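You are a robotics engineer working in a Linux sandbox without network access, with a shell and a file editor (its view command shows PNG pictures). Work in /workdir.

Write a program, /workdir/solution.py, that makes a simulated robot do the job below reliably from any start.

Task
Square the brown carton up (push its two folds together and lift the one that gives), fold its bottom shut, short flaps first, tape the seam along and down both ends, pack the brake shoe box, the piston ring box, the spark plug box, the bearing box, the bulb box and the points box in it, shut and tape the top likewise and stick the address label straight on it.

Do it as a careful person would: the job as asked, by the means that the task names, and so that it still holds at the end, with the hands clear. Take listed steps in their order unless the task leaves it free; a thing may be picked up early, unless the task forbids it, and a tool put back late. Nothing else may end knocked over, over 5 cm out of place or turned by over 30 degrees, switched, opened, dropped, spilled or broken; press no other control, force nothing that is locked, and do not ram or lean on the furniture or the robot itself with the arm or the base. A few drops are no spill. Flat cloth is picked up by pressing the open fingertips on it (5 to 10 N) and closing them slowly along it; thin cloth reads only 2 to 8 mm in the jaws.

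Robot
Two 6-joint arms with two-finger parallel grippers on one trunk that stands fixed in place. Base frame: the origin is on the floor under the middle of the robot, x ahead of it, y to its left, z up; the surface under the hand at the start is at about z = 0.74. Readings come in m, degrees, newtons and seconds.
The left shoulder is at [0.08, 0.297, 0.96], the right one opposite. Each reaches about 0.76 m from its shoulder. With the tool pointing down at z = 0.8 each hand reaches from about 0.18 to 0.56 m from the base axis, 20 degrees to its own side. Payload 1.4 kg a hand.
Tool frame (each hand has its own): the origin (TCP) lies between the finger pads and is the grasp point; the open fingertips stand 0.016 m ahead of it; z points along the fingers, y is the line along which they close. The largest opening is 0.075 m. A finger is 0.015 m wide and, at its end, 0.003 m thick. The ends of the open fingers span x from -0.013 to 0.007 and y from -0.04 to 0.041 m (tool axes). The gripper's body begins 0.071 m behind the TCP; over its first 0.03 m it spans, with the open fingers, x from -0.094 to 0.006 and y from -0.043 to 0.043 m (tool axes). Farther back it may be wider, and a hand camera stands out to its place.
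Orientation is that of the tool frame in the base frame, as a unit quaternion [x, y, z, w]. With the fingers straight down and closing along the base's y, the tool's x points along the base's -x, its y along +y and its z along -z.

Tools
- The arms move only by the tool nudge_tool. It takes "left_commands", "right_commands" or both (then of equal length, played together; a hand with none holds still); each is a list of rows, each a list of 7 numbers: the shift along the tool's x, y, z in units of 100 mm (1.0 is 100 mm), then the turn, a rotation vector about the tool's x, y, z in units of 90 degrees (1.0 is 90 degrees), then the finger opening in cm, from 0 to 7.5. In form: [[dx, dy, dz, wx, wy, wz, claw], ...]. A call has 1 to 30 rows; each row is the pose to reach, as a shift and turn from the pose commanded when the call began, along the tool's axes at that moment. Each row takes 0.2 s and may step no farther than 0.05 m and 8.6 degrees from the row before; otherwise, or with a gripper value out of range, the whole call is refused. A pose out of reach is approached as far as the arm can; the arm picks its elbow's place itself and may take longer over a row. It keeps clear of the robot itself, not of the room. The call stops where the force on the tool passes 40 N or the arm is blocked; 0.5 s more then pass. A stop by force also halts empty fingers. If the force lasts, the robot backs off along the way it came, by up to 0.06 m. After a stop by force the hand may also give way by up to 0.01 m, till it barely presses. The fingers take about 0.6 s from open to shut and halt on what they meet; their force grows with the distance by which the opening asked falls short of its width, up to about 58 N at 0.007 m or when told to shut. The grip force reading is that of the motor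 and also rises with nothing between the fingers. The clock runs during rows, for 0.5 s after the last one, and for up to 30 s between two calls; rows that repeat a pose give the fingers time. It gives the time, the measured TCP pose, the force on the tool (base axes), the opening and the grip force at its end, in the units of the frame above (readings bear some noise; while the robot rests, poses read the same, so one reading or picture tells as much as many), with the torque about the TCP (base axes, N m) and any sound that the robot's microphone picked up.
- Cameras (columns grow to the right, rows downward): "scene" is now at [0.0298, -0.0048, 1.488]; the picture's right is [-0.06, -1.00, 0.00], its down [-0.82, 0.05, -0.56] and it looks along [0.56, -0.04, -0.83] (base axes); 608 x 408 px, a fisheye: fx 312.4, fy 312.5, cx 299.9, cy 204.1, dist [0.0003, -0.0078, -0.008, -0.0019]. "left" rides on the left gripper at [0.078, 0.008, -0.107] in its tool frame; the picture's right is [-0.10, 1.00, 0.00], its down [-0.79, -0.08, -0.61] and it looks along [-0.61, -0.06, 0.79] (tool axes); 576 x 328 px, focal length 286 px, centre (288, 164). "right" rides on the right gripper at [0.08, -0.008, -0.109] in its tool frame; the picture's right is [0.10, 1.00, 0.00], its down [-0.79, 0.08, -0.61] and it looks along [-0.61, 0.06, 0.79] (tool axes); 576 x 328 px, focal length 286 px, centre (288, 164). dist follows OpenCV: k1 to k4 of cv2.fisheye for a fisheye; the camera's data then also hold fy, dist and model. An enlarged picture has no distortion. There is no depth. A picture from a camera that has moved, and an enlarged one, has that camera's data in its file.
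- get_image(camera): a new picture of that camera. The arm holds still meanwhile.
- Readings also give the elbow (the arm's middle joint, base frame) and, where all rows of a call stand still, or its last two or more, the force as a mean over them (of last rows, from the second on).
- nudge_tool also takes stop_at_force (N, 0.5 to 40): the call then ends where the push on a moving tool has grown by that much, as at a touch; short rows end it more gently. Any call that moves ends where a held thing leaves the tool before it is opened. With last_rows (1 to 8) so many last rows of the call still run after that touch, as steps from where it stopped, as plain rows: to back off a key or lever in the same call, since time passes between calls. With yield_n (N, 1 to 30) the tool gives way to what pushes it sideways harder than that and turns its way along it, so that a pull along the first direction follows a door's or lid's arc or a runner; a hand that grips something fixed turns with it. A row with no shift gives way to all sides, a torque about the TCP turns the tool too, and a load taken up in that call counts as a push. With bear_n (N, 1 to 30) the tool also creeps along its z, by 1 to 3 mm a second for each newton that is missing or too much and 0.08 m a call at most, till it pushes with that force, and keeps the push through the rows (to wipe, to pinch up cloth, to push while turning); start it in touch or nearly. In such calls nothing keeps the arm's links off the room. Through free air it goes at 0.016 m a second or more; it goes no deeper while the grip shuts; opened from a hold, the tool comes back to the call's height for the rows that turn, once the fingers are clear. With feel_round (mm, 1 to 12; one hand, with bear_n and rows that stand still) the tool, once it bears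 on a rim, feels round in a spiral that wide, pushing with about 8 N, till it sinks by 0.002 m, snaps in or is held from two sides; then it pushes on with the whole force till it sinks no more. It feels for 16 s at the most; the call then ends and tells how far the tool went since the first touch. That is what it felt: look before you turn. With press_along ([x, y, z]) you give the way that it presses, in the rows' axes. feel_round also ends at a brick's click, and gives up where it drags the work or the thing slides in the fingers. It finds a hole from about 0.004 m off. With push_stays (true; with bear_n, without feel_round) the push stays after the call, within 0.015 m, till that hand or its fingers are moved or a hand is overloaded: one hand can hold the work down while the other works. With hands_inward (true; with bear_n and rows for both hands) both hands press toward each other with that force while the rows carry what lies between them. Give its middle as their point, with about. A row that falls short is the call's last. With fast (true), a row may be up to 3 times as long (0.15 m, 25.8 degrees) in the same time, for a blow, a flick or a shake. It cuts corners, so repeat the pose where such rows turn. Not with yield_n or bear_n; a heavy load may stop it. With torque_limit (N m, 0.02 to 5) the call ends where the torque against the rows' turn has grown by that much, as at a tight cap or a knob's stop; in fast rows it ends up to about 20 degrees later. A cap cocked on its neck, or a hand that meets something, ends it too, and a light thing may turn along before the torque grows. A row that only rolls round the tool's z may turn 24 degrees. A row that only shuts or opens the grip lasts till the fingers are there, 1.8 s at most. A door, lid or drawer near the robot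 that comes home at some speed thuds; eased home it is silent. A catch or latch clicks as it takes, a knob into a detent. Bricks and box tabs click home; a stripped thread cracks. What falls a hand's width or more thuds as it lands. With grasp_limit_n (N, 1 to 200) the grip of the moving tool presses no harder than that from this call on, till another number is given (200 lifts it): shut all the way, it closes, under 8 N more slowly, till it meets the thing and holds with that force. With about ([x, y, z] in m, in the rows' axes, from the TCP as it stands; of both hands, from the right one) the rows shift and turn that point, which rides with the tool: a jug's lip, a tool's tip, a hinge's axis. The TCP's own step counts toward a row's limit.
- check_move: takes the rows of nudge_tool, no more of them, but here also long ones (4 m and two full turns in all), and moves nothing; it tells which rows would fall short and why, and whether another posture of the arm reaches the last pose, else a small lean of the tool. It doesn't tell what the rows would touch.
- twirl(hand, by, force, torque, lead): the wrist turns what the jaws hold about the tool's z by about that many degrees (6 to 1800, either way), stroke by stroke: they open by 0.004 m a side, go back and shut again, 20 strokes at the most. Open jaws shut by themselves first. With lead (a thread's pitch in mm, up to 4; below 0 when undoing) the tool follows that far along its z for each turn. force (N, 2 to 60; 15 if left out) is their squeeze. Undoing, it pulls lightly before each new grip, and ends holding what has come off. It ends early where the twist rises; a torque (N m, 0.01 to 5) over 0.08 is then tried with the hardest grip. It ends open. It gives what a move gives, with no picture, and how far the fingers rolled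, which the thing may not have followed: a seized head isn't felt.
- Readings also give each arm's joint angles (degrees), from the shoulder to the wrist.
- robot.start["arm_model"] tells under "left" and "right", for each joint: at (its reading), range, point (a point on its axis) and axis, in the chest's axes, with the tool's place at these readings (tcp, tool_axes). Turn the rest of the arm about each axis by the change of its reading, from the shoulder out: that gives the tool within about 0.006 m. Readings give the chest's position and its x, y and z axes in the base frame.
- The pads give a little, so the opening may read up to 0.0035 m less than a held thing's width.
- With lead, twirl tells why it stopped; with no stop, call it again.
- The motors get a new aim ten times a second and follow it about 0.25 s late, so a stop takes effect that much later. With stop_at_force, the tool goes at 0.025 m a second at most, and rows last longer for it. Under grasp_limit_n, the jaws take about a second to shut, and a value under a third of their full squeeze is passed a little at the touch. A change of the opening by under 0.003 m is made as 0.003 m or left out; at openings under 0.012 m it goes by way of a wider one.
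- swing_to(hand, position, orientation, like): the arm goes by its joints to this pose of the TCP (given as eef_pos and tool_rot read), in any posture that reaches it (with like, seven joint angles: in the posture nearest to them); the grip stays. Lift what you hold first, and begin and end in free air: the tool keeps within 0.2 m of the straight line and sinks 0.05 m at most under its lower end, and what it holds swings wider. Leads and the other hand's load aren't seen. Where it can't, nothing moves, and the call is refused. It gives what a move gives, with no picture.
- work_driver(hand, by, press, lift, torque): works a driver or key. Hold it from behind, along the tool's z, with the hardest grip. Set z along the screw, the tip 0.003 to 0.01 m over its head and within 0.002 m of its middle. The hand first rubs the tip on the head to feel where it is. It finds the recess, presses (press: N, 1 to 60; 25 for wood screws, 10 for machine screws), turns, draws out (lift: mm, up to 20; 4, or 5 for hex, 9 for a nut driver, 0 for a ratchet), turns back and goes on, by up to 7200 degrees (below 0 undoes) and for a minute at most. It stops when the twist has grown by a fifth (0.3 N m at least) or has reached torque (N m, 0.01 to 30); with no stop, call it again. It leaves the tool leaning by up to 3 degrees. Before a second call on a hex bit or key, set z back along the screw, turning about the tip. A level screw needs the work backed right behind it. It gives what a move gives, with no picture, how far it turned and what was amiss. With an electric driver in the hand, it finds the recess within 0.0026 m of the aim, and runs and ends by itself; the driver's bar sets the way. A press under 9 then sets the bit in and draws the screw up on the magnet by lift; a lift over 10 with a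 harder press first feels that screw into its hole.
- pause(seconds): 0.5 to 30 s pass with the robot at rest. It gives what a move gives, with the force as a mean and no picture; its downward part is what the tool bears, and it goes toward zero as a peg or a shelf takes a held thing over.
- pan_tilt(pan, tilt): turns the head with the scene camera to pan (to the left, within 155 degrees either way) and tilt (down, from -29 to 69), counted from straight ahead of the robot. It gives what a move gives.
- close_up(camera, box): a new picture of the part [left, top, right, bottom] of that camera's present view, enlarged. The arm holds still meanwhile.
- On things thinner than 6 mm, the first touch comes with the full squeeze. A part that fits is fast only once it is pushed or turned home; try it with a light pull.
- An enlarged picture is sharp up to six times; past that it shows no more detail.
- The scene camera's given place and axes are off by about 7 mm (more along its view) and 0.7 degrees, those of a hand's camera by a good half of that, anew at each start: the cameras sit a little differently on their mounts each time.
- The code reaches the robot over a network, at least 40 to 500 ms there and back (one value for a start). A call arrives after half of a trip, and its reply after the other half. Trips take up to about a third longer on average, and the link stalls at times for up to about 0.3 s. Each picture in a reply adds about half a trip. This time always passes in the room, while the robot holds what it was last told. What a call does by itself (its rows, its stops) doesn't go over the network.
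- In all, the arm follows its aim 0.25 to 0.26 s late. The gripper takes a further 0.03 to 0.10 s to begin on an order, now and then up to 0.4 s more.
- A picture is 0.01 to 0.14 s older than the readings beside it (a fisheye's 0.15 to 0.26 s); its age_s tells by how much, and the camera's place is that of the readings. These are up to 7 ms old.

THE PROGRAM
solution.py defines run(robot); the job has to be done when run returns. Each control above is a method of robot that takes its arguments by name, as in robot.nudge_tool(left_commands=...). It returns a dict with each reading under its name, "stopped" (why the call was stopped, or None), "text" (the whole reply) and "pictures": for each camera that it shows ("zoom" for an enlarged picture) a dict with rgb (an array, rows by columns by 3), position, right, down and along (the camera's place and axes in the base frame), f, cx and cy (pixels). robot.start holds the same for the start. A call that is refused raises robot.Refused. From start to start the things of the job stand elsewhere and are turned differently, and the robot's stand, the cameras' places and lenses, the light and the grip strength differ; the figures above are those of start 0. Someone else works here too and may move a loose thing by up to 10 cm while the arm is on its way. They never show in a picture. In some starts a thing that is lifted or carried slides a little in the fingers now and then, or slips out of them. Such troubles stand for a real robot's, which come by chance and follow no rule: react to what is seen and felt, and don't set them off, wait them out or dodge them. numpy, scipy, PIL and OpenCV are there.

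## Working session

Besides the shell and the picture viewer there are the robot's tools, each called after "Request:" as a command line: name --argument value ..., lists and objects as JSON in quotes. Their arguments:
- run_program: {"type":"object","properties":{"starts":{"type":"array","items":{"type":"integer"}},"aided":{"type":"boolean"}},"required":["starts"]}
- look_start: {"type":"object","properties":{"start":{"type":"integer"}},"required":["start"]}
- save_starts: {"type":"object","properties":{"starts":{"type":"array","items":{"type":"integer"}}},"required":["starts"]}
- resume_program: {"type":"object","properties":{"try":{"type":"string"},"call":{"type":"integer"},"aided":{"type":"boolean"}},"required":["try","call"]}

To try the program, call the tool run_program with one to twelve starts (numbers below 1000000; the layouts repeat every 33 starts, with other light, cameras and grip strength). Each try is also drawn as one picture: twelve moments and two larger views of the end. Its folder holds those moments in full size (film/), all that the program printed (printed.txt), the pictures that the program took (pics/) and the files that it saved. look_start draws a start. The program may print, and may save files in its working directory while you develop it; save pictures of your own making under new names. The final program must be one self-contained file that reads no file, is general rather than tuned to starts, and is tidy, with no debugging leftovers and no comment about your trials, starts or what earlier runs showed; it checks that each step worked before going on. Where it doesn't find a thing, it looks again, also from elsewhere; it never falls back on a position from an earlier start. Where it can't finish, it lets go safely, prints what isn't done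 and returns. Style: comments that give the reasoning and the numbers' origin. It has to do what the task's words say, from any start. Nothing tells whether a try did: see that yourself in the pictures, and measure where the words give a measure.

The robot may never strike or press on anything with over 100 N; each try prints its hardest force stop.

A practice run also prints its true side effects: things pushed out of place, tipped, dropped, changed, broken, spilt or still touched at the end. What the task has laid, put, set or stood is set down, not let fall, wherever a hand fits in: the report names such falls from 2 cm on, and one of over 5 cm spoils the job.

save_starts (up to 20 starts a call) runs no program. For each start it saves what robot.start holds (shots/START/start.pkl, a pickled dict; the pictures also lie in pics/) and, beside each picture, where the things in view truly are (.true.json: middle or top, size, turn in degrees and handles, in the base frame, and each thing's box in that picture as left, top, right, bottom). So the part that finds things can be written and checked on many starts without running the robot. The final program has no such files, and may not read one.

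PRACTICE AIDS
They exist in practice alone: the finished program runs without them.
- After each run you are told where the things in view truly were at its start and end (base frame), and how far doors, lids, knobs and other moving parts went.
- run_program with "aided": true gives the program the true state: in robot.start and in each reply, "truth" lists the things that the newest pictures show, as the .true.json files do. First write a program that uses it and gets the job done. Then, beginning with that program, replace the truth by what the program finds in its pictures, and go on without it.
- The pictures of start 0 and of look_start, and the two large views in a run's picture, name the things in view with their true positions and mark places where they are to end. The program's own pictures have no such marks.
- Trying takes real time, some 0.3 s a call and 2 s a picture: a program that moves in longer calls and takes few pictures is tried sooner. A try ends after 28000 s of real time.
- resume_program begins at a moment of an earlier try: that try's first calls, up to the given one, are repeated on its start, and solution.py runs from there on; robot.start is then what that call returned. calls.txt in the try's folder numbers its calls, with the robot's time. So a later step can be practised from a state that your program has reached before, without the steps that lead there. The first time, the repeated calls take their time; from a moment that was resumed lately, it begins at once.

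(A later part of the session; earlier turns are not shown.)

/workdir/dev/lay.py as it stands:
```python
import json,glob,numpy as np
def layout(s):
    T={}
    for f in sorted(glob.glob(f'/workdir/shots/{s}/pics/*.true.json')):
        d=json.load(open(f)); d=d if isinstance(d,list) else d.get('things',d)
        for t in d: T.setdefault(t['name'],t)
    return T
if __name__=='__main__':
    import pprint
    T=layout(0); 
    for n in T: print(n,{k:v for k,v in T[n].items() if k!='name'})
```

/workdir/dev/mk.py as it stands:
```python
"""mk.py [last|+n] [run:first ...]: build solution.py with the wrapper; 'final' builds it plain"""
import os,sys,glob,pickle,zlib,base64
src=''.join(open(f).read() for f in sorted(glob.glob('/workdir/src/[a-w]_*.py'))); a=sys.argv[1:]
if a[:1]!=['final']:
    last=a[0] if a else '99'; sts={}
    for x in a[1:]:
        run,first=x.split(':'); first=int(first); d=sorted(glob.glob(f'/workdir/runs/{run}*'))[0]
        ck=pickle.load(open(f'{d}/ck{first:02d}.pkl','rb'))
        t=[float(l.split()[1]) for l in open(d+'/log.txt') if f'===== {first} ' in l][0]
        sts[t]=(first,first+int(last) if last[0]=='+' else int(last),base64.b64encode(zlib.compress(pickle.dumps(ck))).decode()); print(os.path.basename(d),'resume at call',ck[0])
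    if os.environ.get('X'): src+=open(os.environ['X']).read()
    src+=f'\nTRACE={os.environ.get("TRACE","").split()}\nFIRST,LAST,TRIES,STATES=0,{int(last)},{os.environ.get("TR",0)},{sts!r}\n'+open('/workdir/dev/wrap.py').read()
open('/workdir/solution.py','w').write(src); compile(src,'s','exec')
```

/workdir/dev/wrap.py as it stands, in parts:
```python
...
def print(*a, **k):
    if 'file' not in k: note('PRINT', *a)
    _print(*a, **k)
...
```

```bash
cd /workdir; for f in runs/*/log.txt; do grep -B3 -A1 "! .*left the tool" $f | grep -v "heard" | cut -c1-95 | sed "s|^|${f:5:12} |" | tail -5; done | sed -E 's/ +/ /g' | tail -40; grep -l "slipped" runs/*/log.txt
```

```text
099_start35/ 728 1432.5 l [0.499 0.365 0.787] e[0 0 0] r1 o74.9 | T[0.579 0.086 0.792] y2 t90 bbf=90 fb
099_start35/ 729 1434.4 l [0.5 0.365 0.748] e[1 0 1] r1 o74.9 | T[0.579 0.086 0.792] y2 t90 bbf=90 fb
099_start35/ 730 1437.8 l [0.497 0.365 0.743] e[-2 0 -4] r1 o55.4 | T[0.579 0.086 0.792] y2 t90 bbf=90
099_start35/ 731 1440.5 ! stopped in row 6 (left hand): the held thing left the tool; the commanded pose 
099_start35/ 731 1440.5 l [0.492 0.365 0.791] e[0 0 0] r0 o34.5 | T[0.579 0.086 0.792] y2 t90 bbf=90 fb
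099_start37/ 320 516.2 carton Carton [ 0.453 0.031 10.5 -1.875 -8.75 -5. -1.25 -2.5 ] T[0.454 0.03
099_start37/ 321 518.0 l [0.414 0.138 0.99 ] e[1 0 7] r1 o39.8 r [ 0.453 -0.083 0.986] e[2 2 4] r1 o4
099_start37/ 322 519.1 l [0.412 0.138 0.984] e[ 0 -1 1] r1 o39.8 r [ 0.452 -0.083 0.981] e[ 1 1 -1]
099_start37/ 323 523.0 ! stopped in row 15 (right hand): the held thing left the tool; the commanded pos
099_start37/ 323 523.0 l [0.423 0.08 0.943] e[0 0 0] r0 o28.3 r [ 0.447 -0.047 0.957] e[0 0 0] r0 o2
099_start47/ 180 313.4 l [0.609 0.113 0.755] e[1 0 4] r1 o75.0 | T[0.383 0.077 0.742] y13 t0 
099_start47/ 181 314.5 l [0.608 0.113 0.751] e[0 0 0] r1 o75.0 | T[0.383 0.077 0.742] y13 t0 
099_start47/ 182 317.7 l [0.609 0.113 0.746] e[ 0 0 -5] r1 o54.0 | T[0.383 0.077 0.742] y13 t0 
099_start47/ 183 321.1 ! stopped in row 7 (left hand): the held thing left the tool; the commanded pose 
099_start47/ 183 321.1 l [0.603 0.114 0.804] e[0 0 0] r0 o27.0 | T[0.383 0.077 0.742] y13 t0 
102_start47/ 315 652.2 carton Carton [ 0.416 0.027 9. -19.875 3.75 -2.5 0. 10. ] T[0.
102_start47/ 316 654.2 l [0.377 0.134 0.992] e[ 0 -2 9] r1 o39.9 r [ 0.412 -0.087 0.989] e[0 2 7] r0
102_start47/ 317 655.4 l [0.376 0.135 0.985] e[-1 0 2] r0 o39.9 r [ 0.411 -0.087 0.984] e[0 2 2] r0
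102_start47/ 318 659.5 ! stopped in row 15 (left hand): the held thing left the tool; the commanded pose
102_start47/ 318 659.5 l [0.387 0.076 0.954] e[0 0 0] r0 o32.4 r [ 0.409 -0.033 0.955] e[0 0 0] r0 o3
106_start39/ 738 1406.7 r [ 0.304 -0.231 0.789] e[0 1 1] r1 o60.2 | T[0.367 0.173 0.792] y105 t90 bbf=
106_start39/ 739 1408.5 r [ 0.302 -0.231 0.748] e[-1 1 0] r1 o60.2 | T[0.367 0.173 0.792] y105 t90 b
106_start39/ 740 1410.3 r [ 0.302 -0.232 0.746] e[-2 0 -2] r1 o21.7 | T[0.367 0.173 0.792] y105 t90 b
106_start39/ 741 1412.3 ! stopped in row 7 (right hand): the held thing left the tool; the commanded pose
106_start39/ 741 1412.3 r [ 0.263 -0.436 0.843] e[0 0 0] r0 o0.0 | T[0.367 0.173 0.792] y105 t90 bbf=9
106_start47/ 334 680.6 r [ 0.293 -0.214 0.788] e[0 1 0] r1 o59.7 | T[0.409 0.03 0.866] y65 t90 bbf=5
106_start47/ 335 682.5 r [ 0.293 -0.214 0.747] e[ 0 1 -1] r1 o59.7 | T[0.409 0.03 0.866] y65 t90 bb
106_start47/ 336 684.5 r [ 0.291 -0.216 0.746] e[-2 -1 -2] r0 o21.9 | T[0.409 0.03 0.866] y65 t90 bb
106_start47/ 337 686.4 ! stopped in row 6 (right hand): the held thing left the tool; the commanded pose
106_start47/ 337 686.4 r [ 0.332 -0.413 0.846] e[0 0 0] r0 o0.0 | T[0.409 0.03 0.866] y65 t90 bbf=51
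112_start33/ 641 1306.7 l [0.417 0.379 0.789] e[0 1 0] r1 o74.9 | T[0.552 0.082 0.792] y0 t90 bbf=90 fb
112_start33/ 642 1308.7 l [0.418 0.377 0.75 ] e[ 1 -2 1] r1 o74.9 | T[0.552 0.082 0.792] y0 t90 bbf=90
112_start33/ 643 1312.0 l [0.416 0.378 0.746] e[-1 0 -3] r1 o53.9 | T[0.552 0.082 0.792] y0 t90 bbf=90
112_start33/ 644 1315.5 ! stopped in row 7 (left hand): the held thing left the tool; the commanded pose 
112_start33/ 644 1315.5 l [0.411 0.376 0.812] e[0 0 0] r0 o32.9 | T[0.552 0.082 0.792] y0 t90 bbf=90 fb
112_start52/ 268 593.2 r [ 0.35 -0.327 0.789] e[0 0 1] r0 o60.5 | T[0.375 0.027 0.866] y62 t90 bbf=5
112_start52/ 269 595.4 r [ 0.35 -0.327 0.747] e[ 1 0 -1] r1 o60.5 | T[0.375 0.027 0.866] y62 t90 bb
112_start52/ 270 597.7 r [ 0.351 -0.328 0.747] e[ 1 -1 -1] r1 o21.7 | T[0.375 0.027 0.866] y62 t90 bb
112_start52/ 271 599.5 ! stopped in row 6 (right hand): the held thing left the tool; the commanded pose
112_start52/ 271 599.5 r [ 0.561 -0.356 0.84 ] e[0 0 0] r0 o0.0 | T[0.375 0.027 0.866] y62 t90 bbf=52
runs/082_start1/log.txt
runs/083_start12/log.txt
runs/099_start47/log.txt
```

```bash
cd /workdir/dev; (Q=1 timeout 280 python dry.py 19 2>&1 | tail -12 | cut -c1-200); python mk.py 99
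```

```text
== start 19 0.193 -0.533
   making room  {} l:pis(-2,22) >0.41,0.40 l:spa(-2,40) >0.50,0.43 l:poi(10,22) >0.34,0.36
   folding the long bottom flaps  {'arms': 0.005}
   taping the bottom  {'arms': 0.008} >0.29,-0.38 >0.29,-0.38
   packing the boxes  {'lean': (11, 'left', [0.36, 0.1, 0.96], 'miss 0')} l:bul(10,20) l:poi(20,18) l:bra(10,26) l:spa(20,22) l:bea(26,22) >0.49,0.40 l:bea(0,20) l:pis(0,20)
   folding the long top flaps  {'arms': 0.005}
   taping the top  {'arms': 0.008} >0.29,-0.38
   sticking on the label  {'rfeeder': -0.036}
   putting the tape gun back  {} >0.44,-0.30
```

Request:
run_program --starts '[33,37,41,42,47,48,52,44]' --aided true

```text
start 33: the program ran to its end; ended at 1657 s after 807 calls; force stops 0; side effects: none; picture: runs/117_start33/film.png
truly, at the start (base frame, m): brown carton middle [0.344, 0.078, 0.742], turned -83.0 degrees; brake shoe box middle [0.569, 0.407, 0.758], turned 79.0 degrees; brown carton inside top [0.299, 0.073, 0.818], turned -83.0 degrees; piston ring box middle [0.601, 0.225, 0.749], turned -52.0 degrees; spark plug box middle [0.479, 0.257, 0.753], turned 71.0 degrees; bearing box middle [0.683, 0.36, 0.751], turned 177.0 degrees; bulb box middle [0.35, 0.361, 0.759], turned -169.0 degrees; points box middle [0.346, 0.254, 0.752], turned 110.0 degrees; address label middle [0.535, -0.438, 0.815], turned -96.0 degrees; brown carton back bottom flap middle [0.273, -0.081, 0.751], turned to 0.0 degrees (shut 90.0, open 0.0); brown carton back wall middle [0.361, -0.071, 0.751], turned to 178.0 degrees (shut 90.0, open 0.0); brown carton front bottom flap middle [0.255, 0.068, 0.742], turned to 0.0 degrees (shut 90.0, open 0.0); brown carton left bottom flap middle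 [0.255, 0.103, 0.748], turned to 0.0 degrees (shut 90.0, open 0.0); brown carton left wall middle [0.339, 0.113, 0.748], turned to 2.0 degrees (shut 90.0, open 0.0); brown carton back top flap middle [0.449, -0.06, 0.751], turned to 0.0 degrees (shut 90.0, open 0.0); brown carton front top flap middle [0.432, 0.088, 0.742], turned to 0.0 degrees (shut 90.0, open 0.0)
truly, at the end (base frame, m): brown carton middle [0.393, 0.094, 0.792], turned 29.0 degrees; brake shoe box middle [0.463, 0.035, 0.764], turned 121.0 degrees; brown carton inside top [0.429, 0.026, 0.748], turned 29.0 degrees; piston ring box middle [0.45, 0.004, 0.814], turned 121.0 degrees; spark plug box middle [0.515, 0.051, 0.76], turned 110.0 degrees; bearing box middle [0.449, 0.002, 0.794], turned -59.0 degrees; bulb box middle [0.427, -0.005, 0.765], turned -62.0 degrees; points box middle [0.38, -0.036, 0.759], turned -54.0 degrees; address label middle [0.443, -0.001, 0.845], turned -64.0 degrees; red tape gun middle [0.424, -0.282, 0.769], turned 4.0 degrees; label feeder middle [0.561, -0.441, 0.777], turned -97.0 degrees; brown carton back top flap middle [0.454, -0.004, 0.843], turned to 90.2 degrees (shut 90.0, open 0.0); brown carton back wall middle [0.472, -0.038, 0.792], turned to 92.5 degrees (shut 90.0, open 0.0); brown carton left top flap middle [0.367, -0.006, 0.839], turned to 90.7 degrees (shut 90.0, open 0.0)
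truly, parts that move: brown carton back bottom flap turns from 90 (shut) to 0 (open) degrees: 0 at the start, -4.7 to 90.4 on the way, 90 at the end; brown carton back wall turns from 90 (shut) to 0 (open) degrees: 178 at the start, 45 to 178 on the way, 92.5 at the end; brown carton front bottom flap turns from 90 (shut) to 0 (open) degrees: 0 at the start, -1.7 to 90.3 on the way, 90 at the end; brown carton left bottom flap turns from 90 (shut) to 0 (open) degrees: 0 at the start, 0 to 152.2 on the way, 89.7 at the end; brown carton left wall turns from 90 (shut) to 0 (open) degrees: 2 at the start, 2 to 135 on the way, 87.5 at the end; brown carton back top flap turns from 90 (shut) to 0 (open) degrees: 0 at the start, -0.9 to 90.3 on the way, 90.2 at the end; brown carton front top flap turns from 90 (shut) to 0 (open) degrees: 0 at the start, -0.7 to 90.4 on the way, 90.2 at the end; brown carton left top flap turns from 90 (shut) to 0 (open) degrees: 0 at the start, 0 to 152.4 on the way, 90.7 at the end
Done.
calls 807 t 1656.1 real 1654

start 37: the program ran to its end; ended at 2255 s after 1200 calls; force stops 0; side effects: none; picture: runs/117_start37/film.png
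truly, at the start (base frame, m): brake shoe box middle [0.725, 0.493, 0.758], turned 98.0 degrees; brown carton inside top [0.483, 0.155, 0.818], turned -90.0 degrees; piston ring box middle [0.717, 0.002, 0.749], turned 22.0 degrees; spark plug box middle [0.578, 0.334, 0.753], turned 83.0 degrees; bearing box middle [0.688, 0.346, 0.751], turned -96.0 degrees; bulb box middle [0.42, 0.503, 0.759], turned -20.0 degrees; points box middle [0.414, 0.425, 0.752], turned 125.0 degrees; address label middle [0.643, -0.325, 0.815], turned -90.0 degrees; brown carton left bottom flap middle [0.443, 0.19, 0.748], turned to 0.0 degrees (shut 90.0, open 0.0); brown carton back bottom flap middle [0.439, 0.005, 0.751], turned to 0.0 degrees (shut 90.0, open 0.0); brown carton front bottom flap middle [0.439, 0.155, 0.742], turned to 0.0 degrees (shut 90.0, open 0.0); brown carton right bottom flap middle [0.443, -0.03, 0.744], turned to -0.0 degrees (shut 90.0, open 0.0); brown carton left wall middle [0.528, 0.19, 0.748], turned to 2.0 degrees (shut 90.0, open 0.0); brown carton back wall middle [0.528, 0.005, 0.751], turned to 178.0 degrees (shut 90.0, open 0.0); brown carton left top flap middle [0.613, 0.19, 0.748], turned to 0.0 degrees (shut 90.0, open 0.0); brown carton front top flap middle [0.617, 0.155, 0.742], turned to 0.0 degrees (shut 90.0, open 0.0)
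truly, at the end (base frame, m): brown carton middle [0.413, 0.097, 0.792], turned 28.0 degrees; brown carton inside top [0.449, 0.029, 0.748], turned 28.0 degrees; spark plug box middle [0.537, 0.047, 0.76], turned 106.0 degrees; bearing box middle [0.471, -0.003, 0.794], turned 31.0 degrees; bulb box middle [0.448, -0.006, 0.765], turned 116.0 degrees; points box middle [0.401, -0.038, 0.759], turned -53.0 degrees; address label middle [0.459, 0.002, 0.845], turned -64.0 degrees; red tape gun middle [0.561, -0.2, 0.769], turned 1.0 degrees; label feeder middle [0.669, -0.325, 0.777], turned -90.0 degrees; brown carton back top flap middle [0.473, -0.002, 0.843], turned to 90.2 degrees (shut 90.0, open 0.0); brown carton left top flap middle [0.386, -0.003, 0.839], turned to 90.5 degrees (shut 90.0, open 0.0); brown carton back wall middle [0.491, -0.036, 0.792], turned to 92.5 degrees (shut 90.0, open 0.0)
truly, parts that move: brown carton left bottom flap turns from 90 (shut) to 0 (open) degrees: 0 at the start, -0.4 to 154 on the way, 89.7 at the end; brown carton back bottom flap turns from 90 (shut) to 0 (open) degrees: 0 at the start, -1.8 to 90.4 on the way, 90 at the end; brown carton front bottom flap turns from 90 (shut) to 0 (open) degrees: 0 at the start, -0.7 to 90.4 on the way, 90 at the end; brown carton right bottom flap turns from 90 (shut) to 0 (open) degrees: -0 at the start, -0 to 153 on the way, 89.7 at the end; brown carton left wall turns from 90 (shut) to 0 (open) degrees: 2 at the start, 2 to 135 on the way, 87.5 at the end; brown carton back wall turns from 90 (shut) to 0 (open) degrees: 178 at the start, 45 to 178 on the way, 92.5 at the end; brown carton left top flap turns from 90 (shut) to 0 (open) degrees: 0 at the start, 0 to 152.4 on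 the way, 90.5 at the end; brown carton front top flap turns from 90 (shut) to 0 (open) degrees: 0 at the start, -0.7 to 90.4 on the way, 90.2 at the end
the carton is not square; trying again
the tape has not been laid in one piece; trying again
the bulb box is not in the hand; trying again
the brake shoe box is not in the hand; trying again
the brake shoe box is not in the hand; trying again
the tape has not been laid in one piece; trying again
Done.
calls 1200 t 2254.6 real 2314

start 41: the program ran to its end; ended at 1348 s after 638 calls; force stops 0; side effects: none; picture: runs/117_start41/film.png
truly, at the start (base frame, m): brown carton middle [0.445, 0.079, 0.742], turned -88.0 degrees; brake shoe box middle [0.523, 0.505, 0.758], turned -1.0 degrees; brown carton inside top [0.4, 0.078, 0.818], turned -88.0 degrees; piston ring box middle [0.511, 0.292, 0.749], turned 1.0 degrees; spark plug box middle [0.622, 0.344, 0.753], turned 174.0 degrees; bearing box middle [0.477, 0.373, 0.751], turned -106.0 degrees; bulb box middle [0.373, 0.276, 0.759], turned -134.0 degrees; points box middle [0.264, 0.286, 0.752], turned -51.0 degrees; address label middle [0.454, -0.393, 0.815], turned -81.0 degrees; brown carton back bottom flap middle [0.362, -0.074, 0.751], turned to 0.0 degrees (shut 90.0, open 0.0); brown carton front bottom flap middle [0.356, 0.076, 0.742], turned to 0.0 degrees (shut 90.0, open 0.0); brown carton left bottom flap middle [0.359, 0.111, 0.748], turned to 0.0 degrees (shut 90.0, open 0.0); brown carton back wall middle [0.451, -0.07, 0.751], turned to 178.0 degrees (shut 90.0, open 0.0); brown carton left wall middle [0.444, 0.114, 0.748], turned to 2.0 degrees (shut 90.0, open 0.0); red tape gun middle [0.418, -0.249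, 0.769], turned 1.0 degrees; brown carton back top flap middle [0.54, -0.067, 0.751], turned to 0.0 degrees (shut 90.0, open 0.0)
truly, at the end (base frame, m): brown carton middle [0.463, 0.055, 0.792], turned -78.0 degrees; brake shoe box middle [0.387, 0.004, 0.765], turned 12.0 degrees; brown carton inside top [0.387, 0.039, 0.748], turned -78.0 degrees; piston ring box middle [0.358, 0.026, 0.814], turned 12.0 degrees; spark plug box middle [0.386, -0.049, 0.76], turned -180.0 degrees; bearing box middle [0.357, 0.027, 0.794], turned -169.0 degrees; bulb box middle [0.359, 0.051, 0.765], turned -167.0 degrees; points box middle [0.326, 0.105, 0.759], turned 11.0 degrees; address label middle [0.454, -0.393, 0.815], turned -81.0 degrees; label feeder middle [0.48, -0.389, 0.777], turned -81.0 degrees; brown carton right top flap middle [0.401, -0.036, 0.84], turned to 89.2 degrees (shut 90.0, open 0.0); red tape gun middle [0.292, -0.275, 0.769], turned -90.0 degrees; brown carton right wall middle [0.411, -0.073, 0.792], turned to 87.4 degrees (shut 90.0, open 0.0); brown carton left top flap middle [0.375, 0.109, 0.839], turned to 90.9 degrees (shut 90.0, open 0.0); brown carton front top flap middle [0.462, 0.055, 0.881], turned to 0.2 degrees (shut 90.0, open 0.0); brown carton back top flap middle [0.314, 0.018, 0.881], turned to 0.8 degrees (shut 90.0, open 0.0)
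truly, parts that move: brown carton back bottom flap turns from 90 (shut) to 0 (open) degrees: 0 at the start, -4.2 to 90.4 on the way, 90.1 at the end; brown carton front bottom flap turns from 90 (shut) to 0 (open) degrees: 0 at the start, -0.6 to 90.4 on the way, 90.1 at the end; brown carton left bottom flap turns from 90 (shut) to 0 (open) degrees: 0 at the start, 0 to 153.9 on the way, 89.7 at the end; brown carton back wall turns from 90 (shut) to 0 (open) degrees: 178 at the start, 45 to 178 on the way, 92.6 at the end; brown carton left wall turns from 90 (shut) to 0 (open) degrees: 2 at the start, 2 to 135 on the way, 87.4 at the end; brown carton back top flap turns from 90 (shut) to 0 (open) degrees: 0 at the start, 0 to 2 on the way, 0.8 at the end; brown carton left top flap turns from 90 (shut) to 0 (open) degrees: 0 at the start, 0 to 152.4 on the way, 90.9 at the end; brown carton front top flap turns from 90 (shut) to 0 (open) degrees: 0 at the start, -0.1 to 1 on the way, 0.2 at the end
a pose was out of reach; trying again
a pose was out of reach; trying again
a pose was out of reach; trying again
Stopped: a pose was out of reach. Not done: folding the long top flaps, taping the top, sticking on the label, putting the tape gun back
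calls 638 t 1348.2 real 1181

start 42: the program ran to its end; ended at 1797 s after 918 calls; force stops 0; side effects: none; picture: runs/117_start42/film.png
truly, at the start (base frame, m): brown carton middle [0.432, 0.143, 0.742], turned -69.0 degrees; brake shoe box middle [0.592, 0.459, 0.758], turned -88.0 degrees; brown carton inside top [0.391, 0.127, 0.818], turned -69.0 degrees; piston ring box middle [0.586, 0.282, 0.749], turned 24.0 degrees; spark plug box middle [0.509, 0.54, 0.753], turned 89.0 degrees; bearing box middle [0.486, 0.364, 0.751], turned 3.0 degrees; bulb box middle [0.354, 0.503, 0.759], turned -145.0 degrees; points box middle [0.419, 0.347, 0.752], turned -83.0 degrees; address label middle [0.604, -0.384, 0.815], turned -83.0 degrees; brown carton back bottom flap middle [0.403, -0.029, 0.751], turned to 0.0 degrees (shut 90.0, open 0.0); brown carton front bottom flap middle [0.349, 0.111, 0.742], turned to 0.0 degrees (shut 90.0, open 0.0); brown carton left bottom flap middle [0.34, 0.145, 0.748], turned to 0.0 degrees (shut 90.0, open 0.0); brown carton back wall middle [0.486, 0.003, 0.751], turned to 178.0 degrees (shut 90.0, open 0.0); brown carton left wall middle [0.42, 0.176, 0.748], turned to 2.0 degrees (shut 90.0, open 0.0); brown carton left top flap middle [0.499, 0.206, 0.748], turned to 0.0 degrees (shut 90.0, open 0.0); brown carton front top flap middle [0.515, 0.175, 0.742], turned to 0.0 degrees (shut 90.0, open 0.0)
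truly, at the end (base frame, m): brown carton middle [0.394, 0.098, 0.792], turned 27.0 degrees; brake shoe box middle [0.46, 0.038, 0.764], turned 119.0 degrees; brown carton inside top [0.428, 0.029, 0.748], turned 27.0 degrees; piston ring box middle [0.441, 0.012, 0.814], turned -153.0 degrees; spark plug box middle [0.512, 0.051, 0.76], turned 109.0 degrees; bearing box middle [0.442, 0.01, 0.794], turned 29.0 degrees; bulb box middle [0.421, 0.001, 0.765], turned -63.0 degrees; points box middle [0.373, -0.029, 0.759], turned -52.0 degrees; address label middle [0.604, -0.384, 0.815], turned -83.0 degrees; label feeder middle [0.63, -0.381, 0.777], turned -83.0 degrees; red tape gun middle [0.325, -0.208, 0.769], turned -62.0 degrees; brown carton back top flap middle [0.451, -0.002, 0.843], turned to 90.2 degrees (shut 90.0, open 0.0); brown carton back wall middle [0.469, -0.036, 0.792], turned to 92.5 degrees (shut 90.0, open 0.0); brown carton left top flap middle [0.365, -0.001, 0.839], turned to 90.7 degrees (shut 90.0, open 0.0)
truly, parts that move: brown carton back bottom flap turns from 90 (shut) to 0 (open) degrees: 0 at the start, -3.2 to 90.3 on the way, 90 at the end; brown carton front bottom flap turns from 90 (shut) to 0 (open) degrees: 0 at the start, -0.7 to 90.3 on the way, 90 at the end; brown carton left bottom flap turns from 90 (shut) to 0 (open) degrees: 0 at the start, 0 to 152.7 on the way, 89.7 at the end; brown carton back wall turns from 90 (shut) to 0 (open) degrees: 178 at the start, 45 to 178 on the way, 92.5 at the end; brown carton left wall turns from 90 (shut) to 0 (open) degrees: 2 at the start, 2 to 135 on the way, 87.5 at the end; brown carton left top flap turns from 90 (shut) to 0 (open) degrees: 0 at the start, 0 to 152.5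 on the way, 90.7 at the end; brown carton front top flap turns from 90 (shut) to 0 (open) degrees: 0 at the start, -0.6 to 90.4 on the way, 90.3 at the end; brown carton back top flap turns from 90 (shut) to 0 (open) degrees: 0 at the start, 0 to 90.4 on the way, 90.2 at the end
the bearing box is not in the hand; trying again
no free way for the right arm; trying again
the label is not to be seen; trying again
no free way for the right arm; trying again
Stopped: no free way for the right arm. Not done: sticking on the label, putting the tape gun back
calls 918 t 1796.7 real 1744

start 47: the program ran to its end; ended at 793 s after 414 calls; force stops 3, the hardest at 43 N; side effects: none; picture: runs/117_start47/film.png
truly, at the start (base frame, m): brown carton middle [0.383, 0.077, 0.742], turned -77.0 degrees; brake shoe box middle [0.527, 0.4, 0.758], turned 1.0 degrees; brown carton inside top [0.339, 0.067, 0.818], turned -77.0 degrees; piston ring box middle [0.52, 0.306, 0.749], turned 87.0 degrees; spark plug box middle [0.401, 0.445, 0.753], turned -42.0 degrees; bearing box middle [0.609, 0.11, 0.751], turned 81.0 degrees; bulb box middle [0.339, 0.272, 0.759], turned 37.0 degrees; points box middle [0.701, 0.329, 0.752], turned -59.0 degrees; address label middle [0.456, -0.399, 0.815], turned -85.0 degrees; label feeder middle [0.482, -0.397, 0.777], turned -85.0 degrees; brown carton left wall middle [0.375, 0.111, 0.748], turned to 2.0 degrees (shut 90.0, open 0.0); brown carton left bottom flap middle [0.292, 0.092, 0.748], turned to 0.0 degrees (shut 90.0, open 0.0); brown carton left top flap middle [0.458, 0.13, 0.748], turned to 0.0 degrees (shut 90.0, open 0.0); brown carton front bottom flap middle [0.296, 0.057, 0.742], turned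 to 0.0 degrees (shut 90.0, open 0.0); red tape gun middle [0.49, -0.223, 0.769], turned 7.0 degrees; brown carton front top flap middle [0.47, 0.097, 0.742], turned to 0.0 degrees (shut 90.0, open 0.0)
truly, at the end (base frame, m): brown carton middle [0.38, -0.04, 0.866], turned -25.0 degrees; brake shoe box middle [0.544, 0.483, 0.758], turned 14.0 degrees; brown carton inside top [0.413, 0.03, 0.911], turned -25.0 degrees; piston ring box middle [0.388, 0.512, 0.749], turned -60.0 degrees; spark plug box middle [0.419, 0.454, 0.753], turned 29.0 degrees; bearing box middle [0.455, 0.562, 0.751], turned 121.0 degrees; bulb box middle [0.316, 0.409, 0.759], turned 15.0 degrees; points box middle [0.701, 0.329, 0.752], turned -59.0 degrees; address label middle [0.456, -0.401, 0.815], turned -85.0 degrees; brown carton front bottom flap middle [0.393, -0.013, 0.941], turned to 51.3 degrees (shut 90.0, open 0.0); label feeder middle [0.482, -0.399, 0.777], turned -85.0 degrees; brown carton right bottom flap middle [0.483, -0.002, 0.911], turned to 93.4 degrees (shut 90.0, open 0.0); red tape gun middle [0.325, -0.263, 0.769], turned -5.0 degrees; brown carton back bottom flap middle [0.439, 0.069, 0.941], turned to 51.3 degrees (shut 90.0, open 0.0); brown carton back wall middle [0.452, 0.096, 0.866], turned to 92.6 degrees (shut 90.0, open 0.0); brown carton left bottom flap middle [0.349, 0.058, 0.913], turned to 90.1 degrees (shut 90.0, open 0.0)
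truly, parts that move: brown carton left wall turns from 90 (shut) to 0 (open) degrees: 2 at the start, 2 to 135 on the way, 87.4 at the end; brown carton left bottom flap turns from 90 (shut) to 0 (open) degrees: 0 at the start, 0 to 152.1 on the way, 90.1 at the end; brown carton left top flap turns from 90 (shut) to 0 (open) degrees: 0 at the start, 0 to 0 on the way, -0 at the end; brown carton front bottom flap turns from 90 (shut) to 0 (open) degrees: 0 at the start, -1.7 to 90.3 on the way, 51.3 at the end; brown carton front top flap turns from 90 (shut) to 0 (open) degrees: 0 at the start, -1.3 to 1.2 on the way, -0.4 at the end; brown carton right wall turns from 90 (shut) to 0 (open) degrees: 2 at the start, 2 to 135 on the way, 87.4 at the end; brown carton right bottom flap turns from 90 (shut) to 0 (open) degrees: -0 at the start, -0 to 157.3 on the way, 93.4 at the end; brown carton back top flap turns from 90 (shut) to 0 (open) degrees: 0 at the start, 0 to 2.1 on the way, 1.2 at the end
stopped in row 4 (right hand): the held thing left the tool; the commanded pose is now the measured one; trying again
stopped in row 4 (right hand): the force on the tool passed its limit at 43 N (the readings are from after the stop); the commanded pose is now the measured one; trying again
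stopped in row 2 (right hand): the force on the tool passed its limit at 42 N (the readings are from after the stop); the commanded pose is now the measured one; trying again
Stopped: stopped in row 3 (right hand): the force on the tool passed its limit at 43 N (the readings are from after the stop); the commanded pose is now the measured one. Not done: taping the bottom, laying the carton down, standing it upright, packing the boxes, folding the short top flaps, folding the long top flaps, taping the top, sticking on the label, putting the tape gun back
calls 414 t 792.8 real 717

start 48: the program ran to its end; ended at 2151 s after 957 calls; force stops 0; side effects: none; picture: runs/117_start48/film.png
truly, at the start (base frame, m): brown carton middle [0.426, 0.153, 0.742], turned -75.0 degrees; brake shoe box middle [0.557, 0.459, 0.758], turned 180.0 degrees; brown carton inside top [0.383, 0.142, 0.818], turned -75.0 degrees; piston ring box middle [0.523, 0.353, 0.749], turned 65.0 degrees; spark plug box middle [0.441, 0.538, 0.753], turned 25.0 degrees; bearing box middle [0.311, 0.493, 0.751], turned 51.0 degrees; bulb box middle [0.247, 0.301, 0.759], turned -62.0 degrees; points box middle [0.427, 0.383, 0.752], turned -93.0 degrees; address label middle [0.563, -0.333, 0.815], turned -107.0 degrees; brown carton front bottom flap middle [0.34, 0.13, 0.742], turned to 0.0 degrees (shut 90.0, open 0.0); brown carton left bottom flap middle [0.335, 0.165, 0.748], turned to 0.0 degrees (shut 90.0, open 0.0); brown carton back bottom flap middle [0.38, -0.015, 0.751], turned to 0.0 degrees (shut 90.0, open 0.0); brown carton left wall middle [0.417, 0.187, 0.748], turned to 2.0 degrees (shut 90.0, open 0.0); brown carton back wall middle [0.465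, 0.009, 0.751], turned to 178.0 degrees (shut 90.0, open 0.0); brown carton left top flap middle [0.499, 0.209, 0.748], turned to 0.0 degrees (shut 90.0, open 0.0); brown carton front top flap middle [0.512, 0.177, 0.742], turned to 0.0 degrees (shut 90.0, open 0.0)
truly, at the end (base frame, m): brown carton middle [0.389, 0.104, 0.792], turned 28.0 degrees; brake shoe box middle [0.457, 0.036, 0.764], turned -64.0 degrees; brown carton inside top [0.424, 0.036, 0.748], turned 28.0 degrees; piston ring box middle [0.44, 0.017, 0.814], turned 120.0 degrees; spark plug box middle [0.51, 0.052, 0.76], turned 110.0 degrees; bearing box middle [0.443, 0.01, 0.794], turned 120.0 degrees; bulb box middle [0.417, 0.001, 0.765], turned 119.0 degrees; points box middle [0.375, -0.022, 0.759], turned 124.0 degrees; address label middle [0.434, 0.009, 0.845], turned -64.0 degrees; label feeder middle [0.588, -0.34, 0.777], turned -107.0 degrees; red tape gun middle [0.335, -0.219, 0.769], turned -61.0 degrees; brown carton back top flap middle [0.448, 0.005, 0.843], turned to 90.2 degrees (shut 90.0, open 0.0)
truly, parts that move: brown carton front bottom flap turns from 90 (shut) to 0 (open) degrees: 0 at the start, -1.7 to 90.4 on the way, 90 at the end; brown carton left bottom flap turns from 90 (shut) to 0 (open) degrees: 0 at the start, 0 to 152.9 on the way, 89.7 at the end; brown carton back bottom flap turns from 90 (shut) to 0 (open) degrees: 0 at the start, -2.8 to 90.4 on the way, 90 at the end; brown carton left wall turns from 90 (shut) to 0 (open) degrees: 2 at the start, 2 to 135 on the way, 87.4 at the end; brown carton back wall turns from 90 (shut) to 0 (open) degrees: 178 at the start, 45 to 178 on the way, 92.6 at the end; brown carton left top flap turns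 from 90 (shut) to 0 (open) degrees: 0 at the start, 0 to 152.4 on the way, 90.9 at the end; brown carton front top flap turns from 90 (shut) to 0 (open) degrees: 0 at the start, -0.2 to 90.3 on the way, 90.3 at the end; brown carton back top flap turns from 90 (shut) to 0 (open) degrees: 0 at the start, -0.5 to 90.3 on the way, 90.2 at the end
the carton does not go to its place; trying again
the carton is not to be seen; trying again
the carton is not to be seen; trying again
the carton is not to be seen; trying again
Stopped: the carton is not to be seen. Not done: sticking on the label, putting the tape gun back
calls 957 t 2150.3 real 2077

start 52: the program ran to its end; ended at 1966 s after 937 calls; force stops 14, the hardest at 47 N; side effects: none; picture: runs/117_start52/film.png
truly, at the start (base frame, m): brown carton middle [0.399, 0.054, 0.742], turned -74.0 degrees; brake shoe box middle [0.324, 0.484, 0.758], turned -91.0 degrees; brown carton inside top [0.356, 0.042, 0.818], turned -74.0 degrees; piston ring box middle [0.346, 0.249, 0.749], turned -127.0 degrees; spark plug box middle [0.462, 0.333, 0.753], turned -139.0 degrees; bearing box middle [0.646, 0.318, 0.751], turned 66.0 degrees; bulb box middle [0.256, 0.397, 0.759], turned 94.0 degrees; points box middle [0.563, 0.23, 0.752], turned 142.0 degrees; brown carton front bottom flap middle [0.313, 0.03, 0.742], turned to 0.0 degrees (shut 90.0, open 0.0); brown carton left bottom flap middle [0.308, 0.065, 0.748], turned to 0.0 degrees (shut 90.0, open 0.0); brown carton back bottom flap middle [0.353, -0.114, 0.751], turned to 0.0 degrees (shut 90.0, open 0.0); brown carton left wall middle [0.389, 0.088, 0.748], turned to 2.0 degrees (shut 90.0, open 0.0); brown carton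 back wall middle [0.439, -0.091, 0.751], turned to 178.0 degrees (shut 90.0, open 0.0); brown carton left top flap middle [0.471, 0.11, 0.748], turned to 0.0 degrees (shut 90.0, open 0.0); brown carton front top flap middle [0.484, 0.078, 0.742], turned to 0.0 degrees (shut 90.0, open 0.0); brown carton back top flap middle [0.524, -0.067, 0.751], turned to 0.0 degrees (shut 90.0, open 0.0)
truly, at the end (base frame, m): brown carton middle [0.358, 0.089, 0.742], turned -88.0 degrees; brake shoe box middle [0.325, 0.496, 0.758], turned -92.0 degrees; brown carton inside top [0.313, 0.088, 0.818], turned -88.0 degrees; piston ring box middle [0.413, 0.398, 0.749], turned -75.0 degrees; spark plug box middle [0.516, 0.395, 0.753], turned -164.0 degrees; bearing box middle [0.646, 0.318, 0.751], turned 66.0 degrees; bulb box middle [0.453, 0.306, 0.759], turned 2.0 degrees; points box middle [0.375, 0.335, 0.752], turned -162.0 degrees; address label middle [0.512, -0.449, 0.815], turned -94.0 degrees; brown carton left top flap middle [0.438, 0.201, 0.819], turned to 0.2 degrees (shut 90.0, open 0.0); red tape gun middle [0.38, -0.319, 0.769], turned -88.0 degrees; brown carton left wall middle [0.353, 0.198, 0.819], turned to 87.4 degrees (shut 90.0, open 0.0); label feeder middle [0.538, -0.451, 0.777], turned -94.0 degrees; brown carton back top flap middle [0.447, 0.087, 0.894], turned to 1.4 degrees (shut 90.0, open 0.0); brown carton back wall middle [0.358, 0.083, 0.895], turned to 92.6 degrees (shut 90.0, open 0.0); brown carton right top flap middle [0.447, -0.022, 0.818], turned to -0.0 degrees (shut 90.0, open 0.0)
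truly, parts that move: brown carton front bottom flap turns from 90 (shut) to 0 (open) degrees: 0 at the start, -2.2 to 90.4 on the way, 90 at the end; brown carton left bottom flap turns from 90 (shut) to 0 (open) degrees: 0 at the start, 0 to 155.4 on the way, 90.3 at the end; brown carton back bottom flap turns from 90 (shut) to 0 (open) degrees: 0 at the start, -4.1 to 90.4 on the way, 90.1 at the end; brown carton left wall turns from 90 (shut) to 0 (open) degrees: 2 at the start, 2 to 135 on the way, 87.4 at the end; brown carton back wall turns from 90 (shut) to 0 (open) degrees: 178 at the start, 45 to 178 on the way, 92.6 at the end; brown carton left top flap turns from 90 (shut) to 0 (open) degrees: 0 at the start, 0 to 0.2 on the way, 0.2 at the end; brown carton front top flap turns from 90 (shut) to 0 (open) degrees: 0 at the start, 0 to 1.3 on the way, 1.2 at the end; brown carton back top flap turns from 90 (shut) to 0 (open) degrees: 0 at the start, 0 to 1.6 on the way, 1.4 at the end
he force on the tool passed its limit at 45 N (the readings are from after the stop); the commanded pose is now the measured one; trying again
stopped in row 4 (left hand): the force on the tool passed its limit at 45 N (the readings are from after the stop); the commanded pose is now the measured one; trying again
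stopped in row 3 (left hand): the force on the tool passed its limit at 47 N (the readings are from after the stop); the commanded pose is now the measured one; trying again
stopped in row 3 (left hand): the force on the tool passed its limit at 45 N (the readings are from after the stop); the commanded pose is now the measured one; trying again
stopped in row 4 (left hand): the force on the tool passed its limit at 45 N (the readings are from after the stop); the commanded pose is now the measured one; trying again
stopped in row 3 (left hand): the force on the tool passed its limit at 47 N (the readings are from after the stop); the commanded pose is now the measured one; trying again
stopped in row 5 (left hand): the force on the tool passed its limit at 44 N (the readings are from after the stop); the commanded pose is now the measured one; trying again
the bulb box is not to be seen; trying again
stopped in row 4 (left hand): the force on the tool passed its limit at 44 N (the readings are from after the stop); the commanded pose is now the measured one; trying again
stopped in row 4 (left hand): the force on the tool passed its limit at 44 N (the readings are from after the stop); the commanded pose is now the measured one; trying again
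stopped in row 4 (left hand): the force on the tool passed its limit at 44 N (the readings are from after the stop); the commanded pose is now the measured one; trying again
the points box is not in the hand; trying again
stopped in row 5 (left hand): the force on the tool passed its limit at 43 N (the readings are from after the stop); the commanded pose is now the measured one; trying again
stopped in row 5 (left hand): the force on the tool passed its limit at 45 N (the readings are from after the stop); the commanded pose is now the measured one; trying again
Stopped: stopped in row 5 (left hand): the force on the tool passed its limit at 44 N (the readings are from after the stop); the commanded pose is now the measured one. Not done: packing the boxes, folding the short top flaps, folding the long top flaps, taping the top, sticking on the label, putting the tape gun back
calls 937 t 1965.7 real 1823

start 44: the program ran to its end; ended at 1473 s after 869 calls; force stops 0; side effects: none; picture: runs/117_start44/film.png
truly, at the start (base frame, m): brown carton middle [0.478, 0.055, 0.742], turned -90.0 degrees; brake shoe box middle [0.62, 0.401, 0.758], turned -93.0 degrees; brown carton inside top [0.433, 0.055, 0.818], turned -90.0 degrees; piston ring box middle [0.654, 0.241, 0.749], turned -121.0 degrees; spark plug box middle [0.365, 0.434, 0.753], turned 88.0 degrees; bearing box middle [0.521, 0.319, 0.751], turned -44.0 degrees; bulb box middle [0.48, 0.427, 0.759], turned -176.0 degrees; points box middle [0.334, 0.266, 0.752], turned -171.0 degrees; address label middle [0.593, -0.425, 0.815], turned -90.0 degrees; brown carton back bottom flap middle [0.389, -0.095, 0.751], turned to 0.0 degrees (shut 90.0, open 0.0); brown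 carton front bottom flap middle [0.389, 0.055, 0.742], turned to 0.0 degrees (shut 90.0, open 0.0); brown carton left bottom flap middle [0.393, 0.09, 0.748], turned to 0.0 degrees (shut 90.0, open 0.0); brown carton back wall middle [0.478, -0.095, 0.751], turned to 178.0 degrees (shut 90.0, open 0.0); brown carton left wall middle [0.478, 0.09, 0.748], turned to 2.0 degrees (shut 90.0, open 0.0); brown carton back top flap middle [0.567, -0.095, 0.751], turned to 0.0 degrees (shut 90.0, open 0.0); brown carton front top flap middle [0.567, 0.055, 0.742], turned to 0.0 degrees (shut 90.0, open 0.0)
truly, at the end (base frame, m): brown carton middle [0.383, 0.089, 0.792], turned 38.0 degrees; brake shoe box middle [0.46, 0.042, 0.765], turned 124.0 degrees; brown carton inside top [0.431, 0.029, 0.748], turned 38.0 degrees; piston ring box middle [0.448, 0.012, 0.814], turned 39.0 degrees; spark plug box middle [0.506, 0.066, 0.76], turned 114.0 degrees; bearing box middle [0.453, 0.007, 0.794], turned 129.0 degrees; bulb box middle [0.43, -0.001, 0.765], turned -57.0 degrees; points box middle [0.391, -0.045, 0.759], turned -47.0 degrees; address label middle [0.593, -0.425, 0.815], turned -89.0 degrees; red tape gun middle [0.381, -0.304, 0.769], turned -77.0 degrees; label feeder middle [0.619, -0.425, 0.777], turned -89.0 degrees; brown carton back top flap middle [0.456, 0.0, 0.843], turned to 90.2 degrees (shut 90.0, open 0.0); brown carton left top flap middle [0.374, -0.016, 0.839], turned to 90.5 degrees (shut 90.0, open 0.0); brown carton back wall middle [0.48, -0.03, 0.792], turned to 90.7 degrees (shut 90.0, open 0.0)
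truly, parts that move: brown carton back bottom flap turns from 90 (shut) to 0 (open) degrees: 0 at the start, -2.4 to 90.3 on the way, 90 at the end; brown carton front bottom flap turns from 90 (shut) to 0 (open) degrees: 0 at the start, -1.1 to 90.4 on the way, 90 at the end; brown carton left bottom flap turns from 90 (shut) to 0 (open) degrees: 0 at the start, 0 to 155 on the way, 89.7 at the end; brown carton back wall turns from 90 (shut) to 0 (open) degrees: 178 at the start, 45 to 178 on the way, 90.7 at the end; brown carton left wall turns from 90 (shut) to 0 (open) degrees: 2 at the start, 2 to 135 on the way, 89.3 at the end; brown carton back top flap turns from 90 (shut) to 0 (open) degrees: 0 at the start, 0 to 90.4 on the way, 90.2 at the end; brown carton front top flap turns from 90 (shut) to 0 (open) degrees: 0 at the start, -0.9 to 90.3 on the way, 90.3 at the end; brown carton left top flap turns from 90 (shut) to 0 (open) degrees: 0 at the start, 0 to 152.4 on the way, 90.5 at the end
no free way for the right arm; trying again
the label is not to be seen; trying again
the label is not to be seen; trying again
Stopped: the label is not to be seen. Not done: sticking on the label, putting the tape gun back
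calls 869 t 1472.7 real 1424
```

```bash
cd /workdir; for s in 44 42; do n=$(grep "===== 13" runs/117_start$s/log.txt | head -1 | awk '{print $1}'); echo == $s; C=120 dev/m 117_start$s $n 2000 | grep -v "^[0-9]* l \|^[0-9]* $" | uniq -f1 | tail -22; done
```

```text
== 44
819 carton Carton [.431 .029 128.75 .188 90. 90. 90. 90.] T[.336 .149 .792] y128 t90 btf=90 ftf=90 ltf=90 rtf=90
820 label [.685 -.726 .815] y28 err [92. -301. 0.] 27
820 PRINT no free way for the right arm; trying again
824 ===== 13 sticking on the label real 1394
825 carton Carton [.43 .029 128.75 .562 90. 90. 90. 90.] T[.336 .149 .792] y128 t90 btf=90 ftf=90 ltf=90 rtf=90
826 label None
826 > take_label
827 label None
835 PRINT the label is not to be seen; trying again
839 ===== 13 sticking on the label real 1404
840 carton Carton [.43 .03 128.75 .562 90. 90. 90. 90.] T[.336 .149 .792] y128 t90 btf=90 ftf=90 ltf=90 rtf=90
841 label None
841 > take_label
842 label None
850 PRINT the label is not to be seen; trying again
854 ===== 13 sticking on the label real 1414
855 carton Carton [.431 .03 128.75 .938 90. 90. 90. 90.] T[.336 .149 .792] y128 t90 btf=90 ftf=90 ltf=90 rtf=90
856 label None
856 > take_label
857 label None
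865 PRINT Stopped: the label is not to be seen. Not done: sticking on the label, putting the tape gun back
869 END real 1424
== 42
872 label None
872 > take_label
873 label None
876 label [-.059 -.777 .815] y-35 err [-663. -393. 0.] -42
879 carton Carton [.429 .03 118. 2.812 90. 90. 90. 90.] T[.357 .165 .792] y118 t90 btf=90 ftf=90 ltf=91 rtf=90
879 > slide_stroke
885 carton Carton [.429 .03 118. 2.812 90. 90. 90. 90.] T[.357 .165 .792] y118 t90 btf=90 ftf=90 ltf=91 rtf=90
889 carton Carton [.429 .03 116.5 2.812 90. 90. 90. 90.] T[.359 .166 .792] y117 t90 btf=90 ftf=90 ltf=91 rtf=90
890 label None
893 label [-.068 -.765 .815] y-42 err [-672. -381. 0.] -49
895 PRINT no free way for the right arm; trying again
899 ===== 13 sticking on the label real 1716
900 carton Carton [.429 .03 116.5 2.25 90. 90. 90. 90.] T[.359 .166 .792] y117 t90 btf=90 ftf=90 ltf=91 rtf=90
901 label None
901 > take_label
902 label None
905 label [-.06 -.779 .815] y-31 err [-664. -395. 0.] -38
908 carton Carton [.428 .03 116.5 1.875 90. 90. 90. 90.] T[.359 .166 .792] y117 t90 btf=90 ftf=90 ltf=91 rtf=90
909 label None
912 label [-.072 -.762 .815] y-49 err [-676. -378. 0.] -56
914 PRINT Stopped: no free way for the right arm. Not done: sticking on the label, putting the tape gun back
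918 END real 1744
```

```bash
cd /workdir; grep -h " label " runs/117_start4[24]/log.txt | awk '$1<70' | cut -c1-100; sed -n '/    def label/,$p' src/e_eyes.py; grep -n "def seek" -A22 src/e_eyes.py; ls runs/117_start44 runs/117_start42 | grep "o0.*label" | tr '\n' ' '; python - <<'E'
import cv2,numpy as np,glob
f=sorted(glob.glob('runs/117_start44/o0*label*'))[-1:]+sorted(glob.glob('runs/117_start42/o0*label*'))[-1:]+sorted(glob.glob('runs/117_start42/o8*label*'))[:1]
print(f); cv2.imwrite('v/m.png',np.hstack([cv2.resize(cv2.imread(x),(380,380)) for x in f]))
E
```

```text
  7    5.9 label [ 0.611 -0.373  0.815] y7 err [ 7. 11.  0.] -0
 68  121.8 label [ 0.328 -0.577  0.815] y-56 err [-276. -193.    0.] -63
  7    5.2 label [ 0.599 -0.421  0.815] y-0 err [6. 4. 0.] -0
 64   96.4 label [ 0.748 -0.791  0.815] y-52 err [ 155. -366.    0.] -52
    def label(self, near, height, size=0.3):
        """The label lying level at a height: a patch of its size, brighter than the carton."""
        view = self.view(vec(near[0], near[1], height), size)
        found = [(0, None)]
        for level in (0.5, 0.7, 0.9):  # log brightness above the table; the paper has 0.9 to 1.2
            white = view.mask("grey") & (view.light > view.table_light() + level)
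            white = cv2.morphologyEx(white.astype(np.uint8), cv2.MORPH_CLOSE,
                                     view.brush(near, 0.008)) > 0  # wider than the print
            for patch in view.patches(white, 0.004, most=0.014):
                points = view.locate(patch, height)

                def posed(p):
                    return Block(vec(p[0], p[1], height), rot(Z, p[2]), LABEL_HALF)

                p, score = view.fit(2.0 * white - 1, lambda p: [posed(p).corners()],
                                    (*points.mean(0)[:2], long_way(points)), (0.003, 0.003, 3))
                found.append((score / max(len(patch), view.draw([posed(p).corners()]).sum()),
                              posed(p)))
        quality, label = max(found, key=lambda f: f[0])
        return label if quality > 0.75 else None


30:    def seek(self, what, find, *args):
31-        """What find(*args) finds, if need be with the head turned to either side."""
32-        for pan in (0, 20, -20):
33-            self.turn(pan)
34-            if found := find(*args):
35-                self.turn(0)
36-                return found
37-        self.turn(0)
38-        raise Trouble(f"{what} is not to be seen")
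39-
40-    def view(self, point, size, shrink=2):
41-        """An enlarged picture of that size around a point, knowing what the arms hide in it."""
42-        head = self.head
43-        ray = point - head["position"]
44-        aside = vec(ray @ head["right"], ray @ head["down"])
45-        angle = np.arctan2(norm(aside), ray @ head["along"])  # a fisheye's radius grows with it
46-        radius = min(size / 2 * head["f"] / norm(ray), 200)
47-        limits = head["rgb"].shape[1::-1]
48-        pixel = np.clip(vec(head["cx"], head["cy"]) + head["f"] * angle * unit(aside),
49-                        radius, vec(*limits) - radius)
50-        box = np.r_[pixel - radius, pixel + radius].astype(int).tolist()
51-        reply = self.rig.read(self.rig.robot.close_up(camera="scene", box=box))
52-        view = View(reply["pictures"]["zoom"], self.mount, self.cast, shrink)
o007_label.jpg o068_label.jpg o007_label.jpg o064_label.jpg ['runs/117_start44/o064_label.jpg', 'runs/117_start42/o068_label.jpg', 'runs/117_start42/o824_label.jpg']
```

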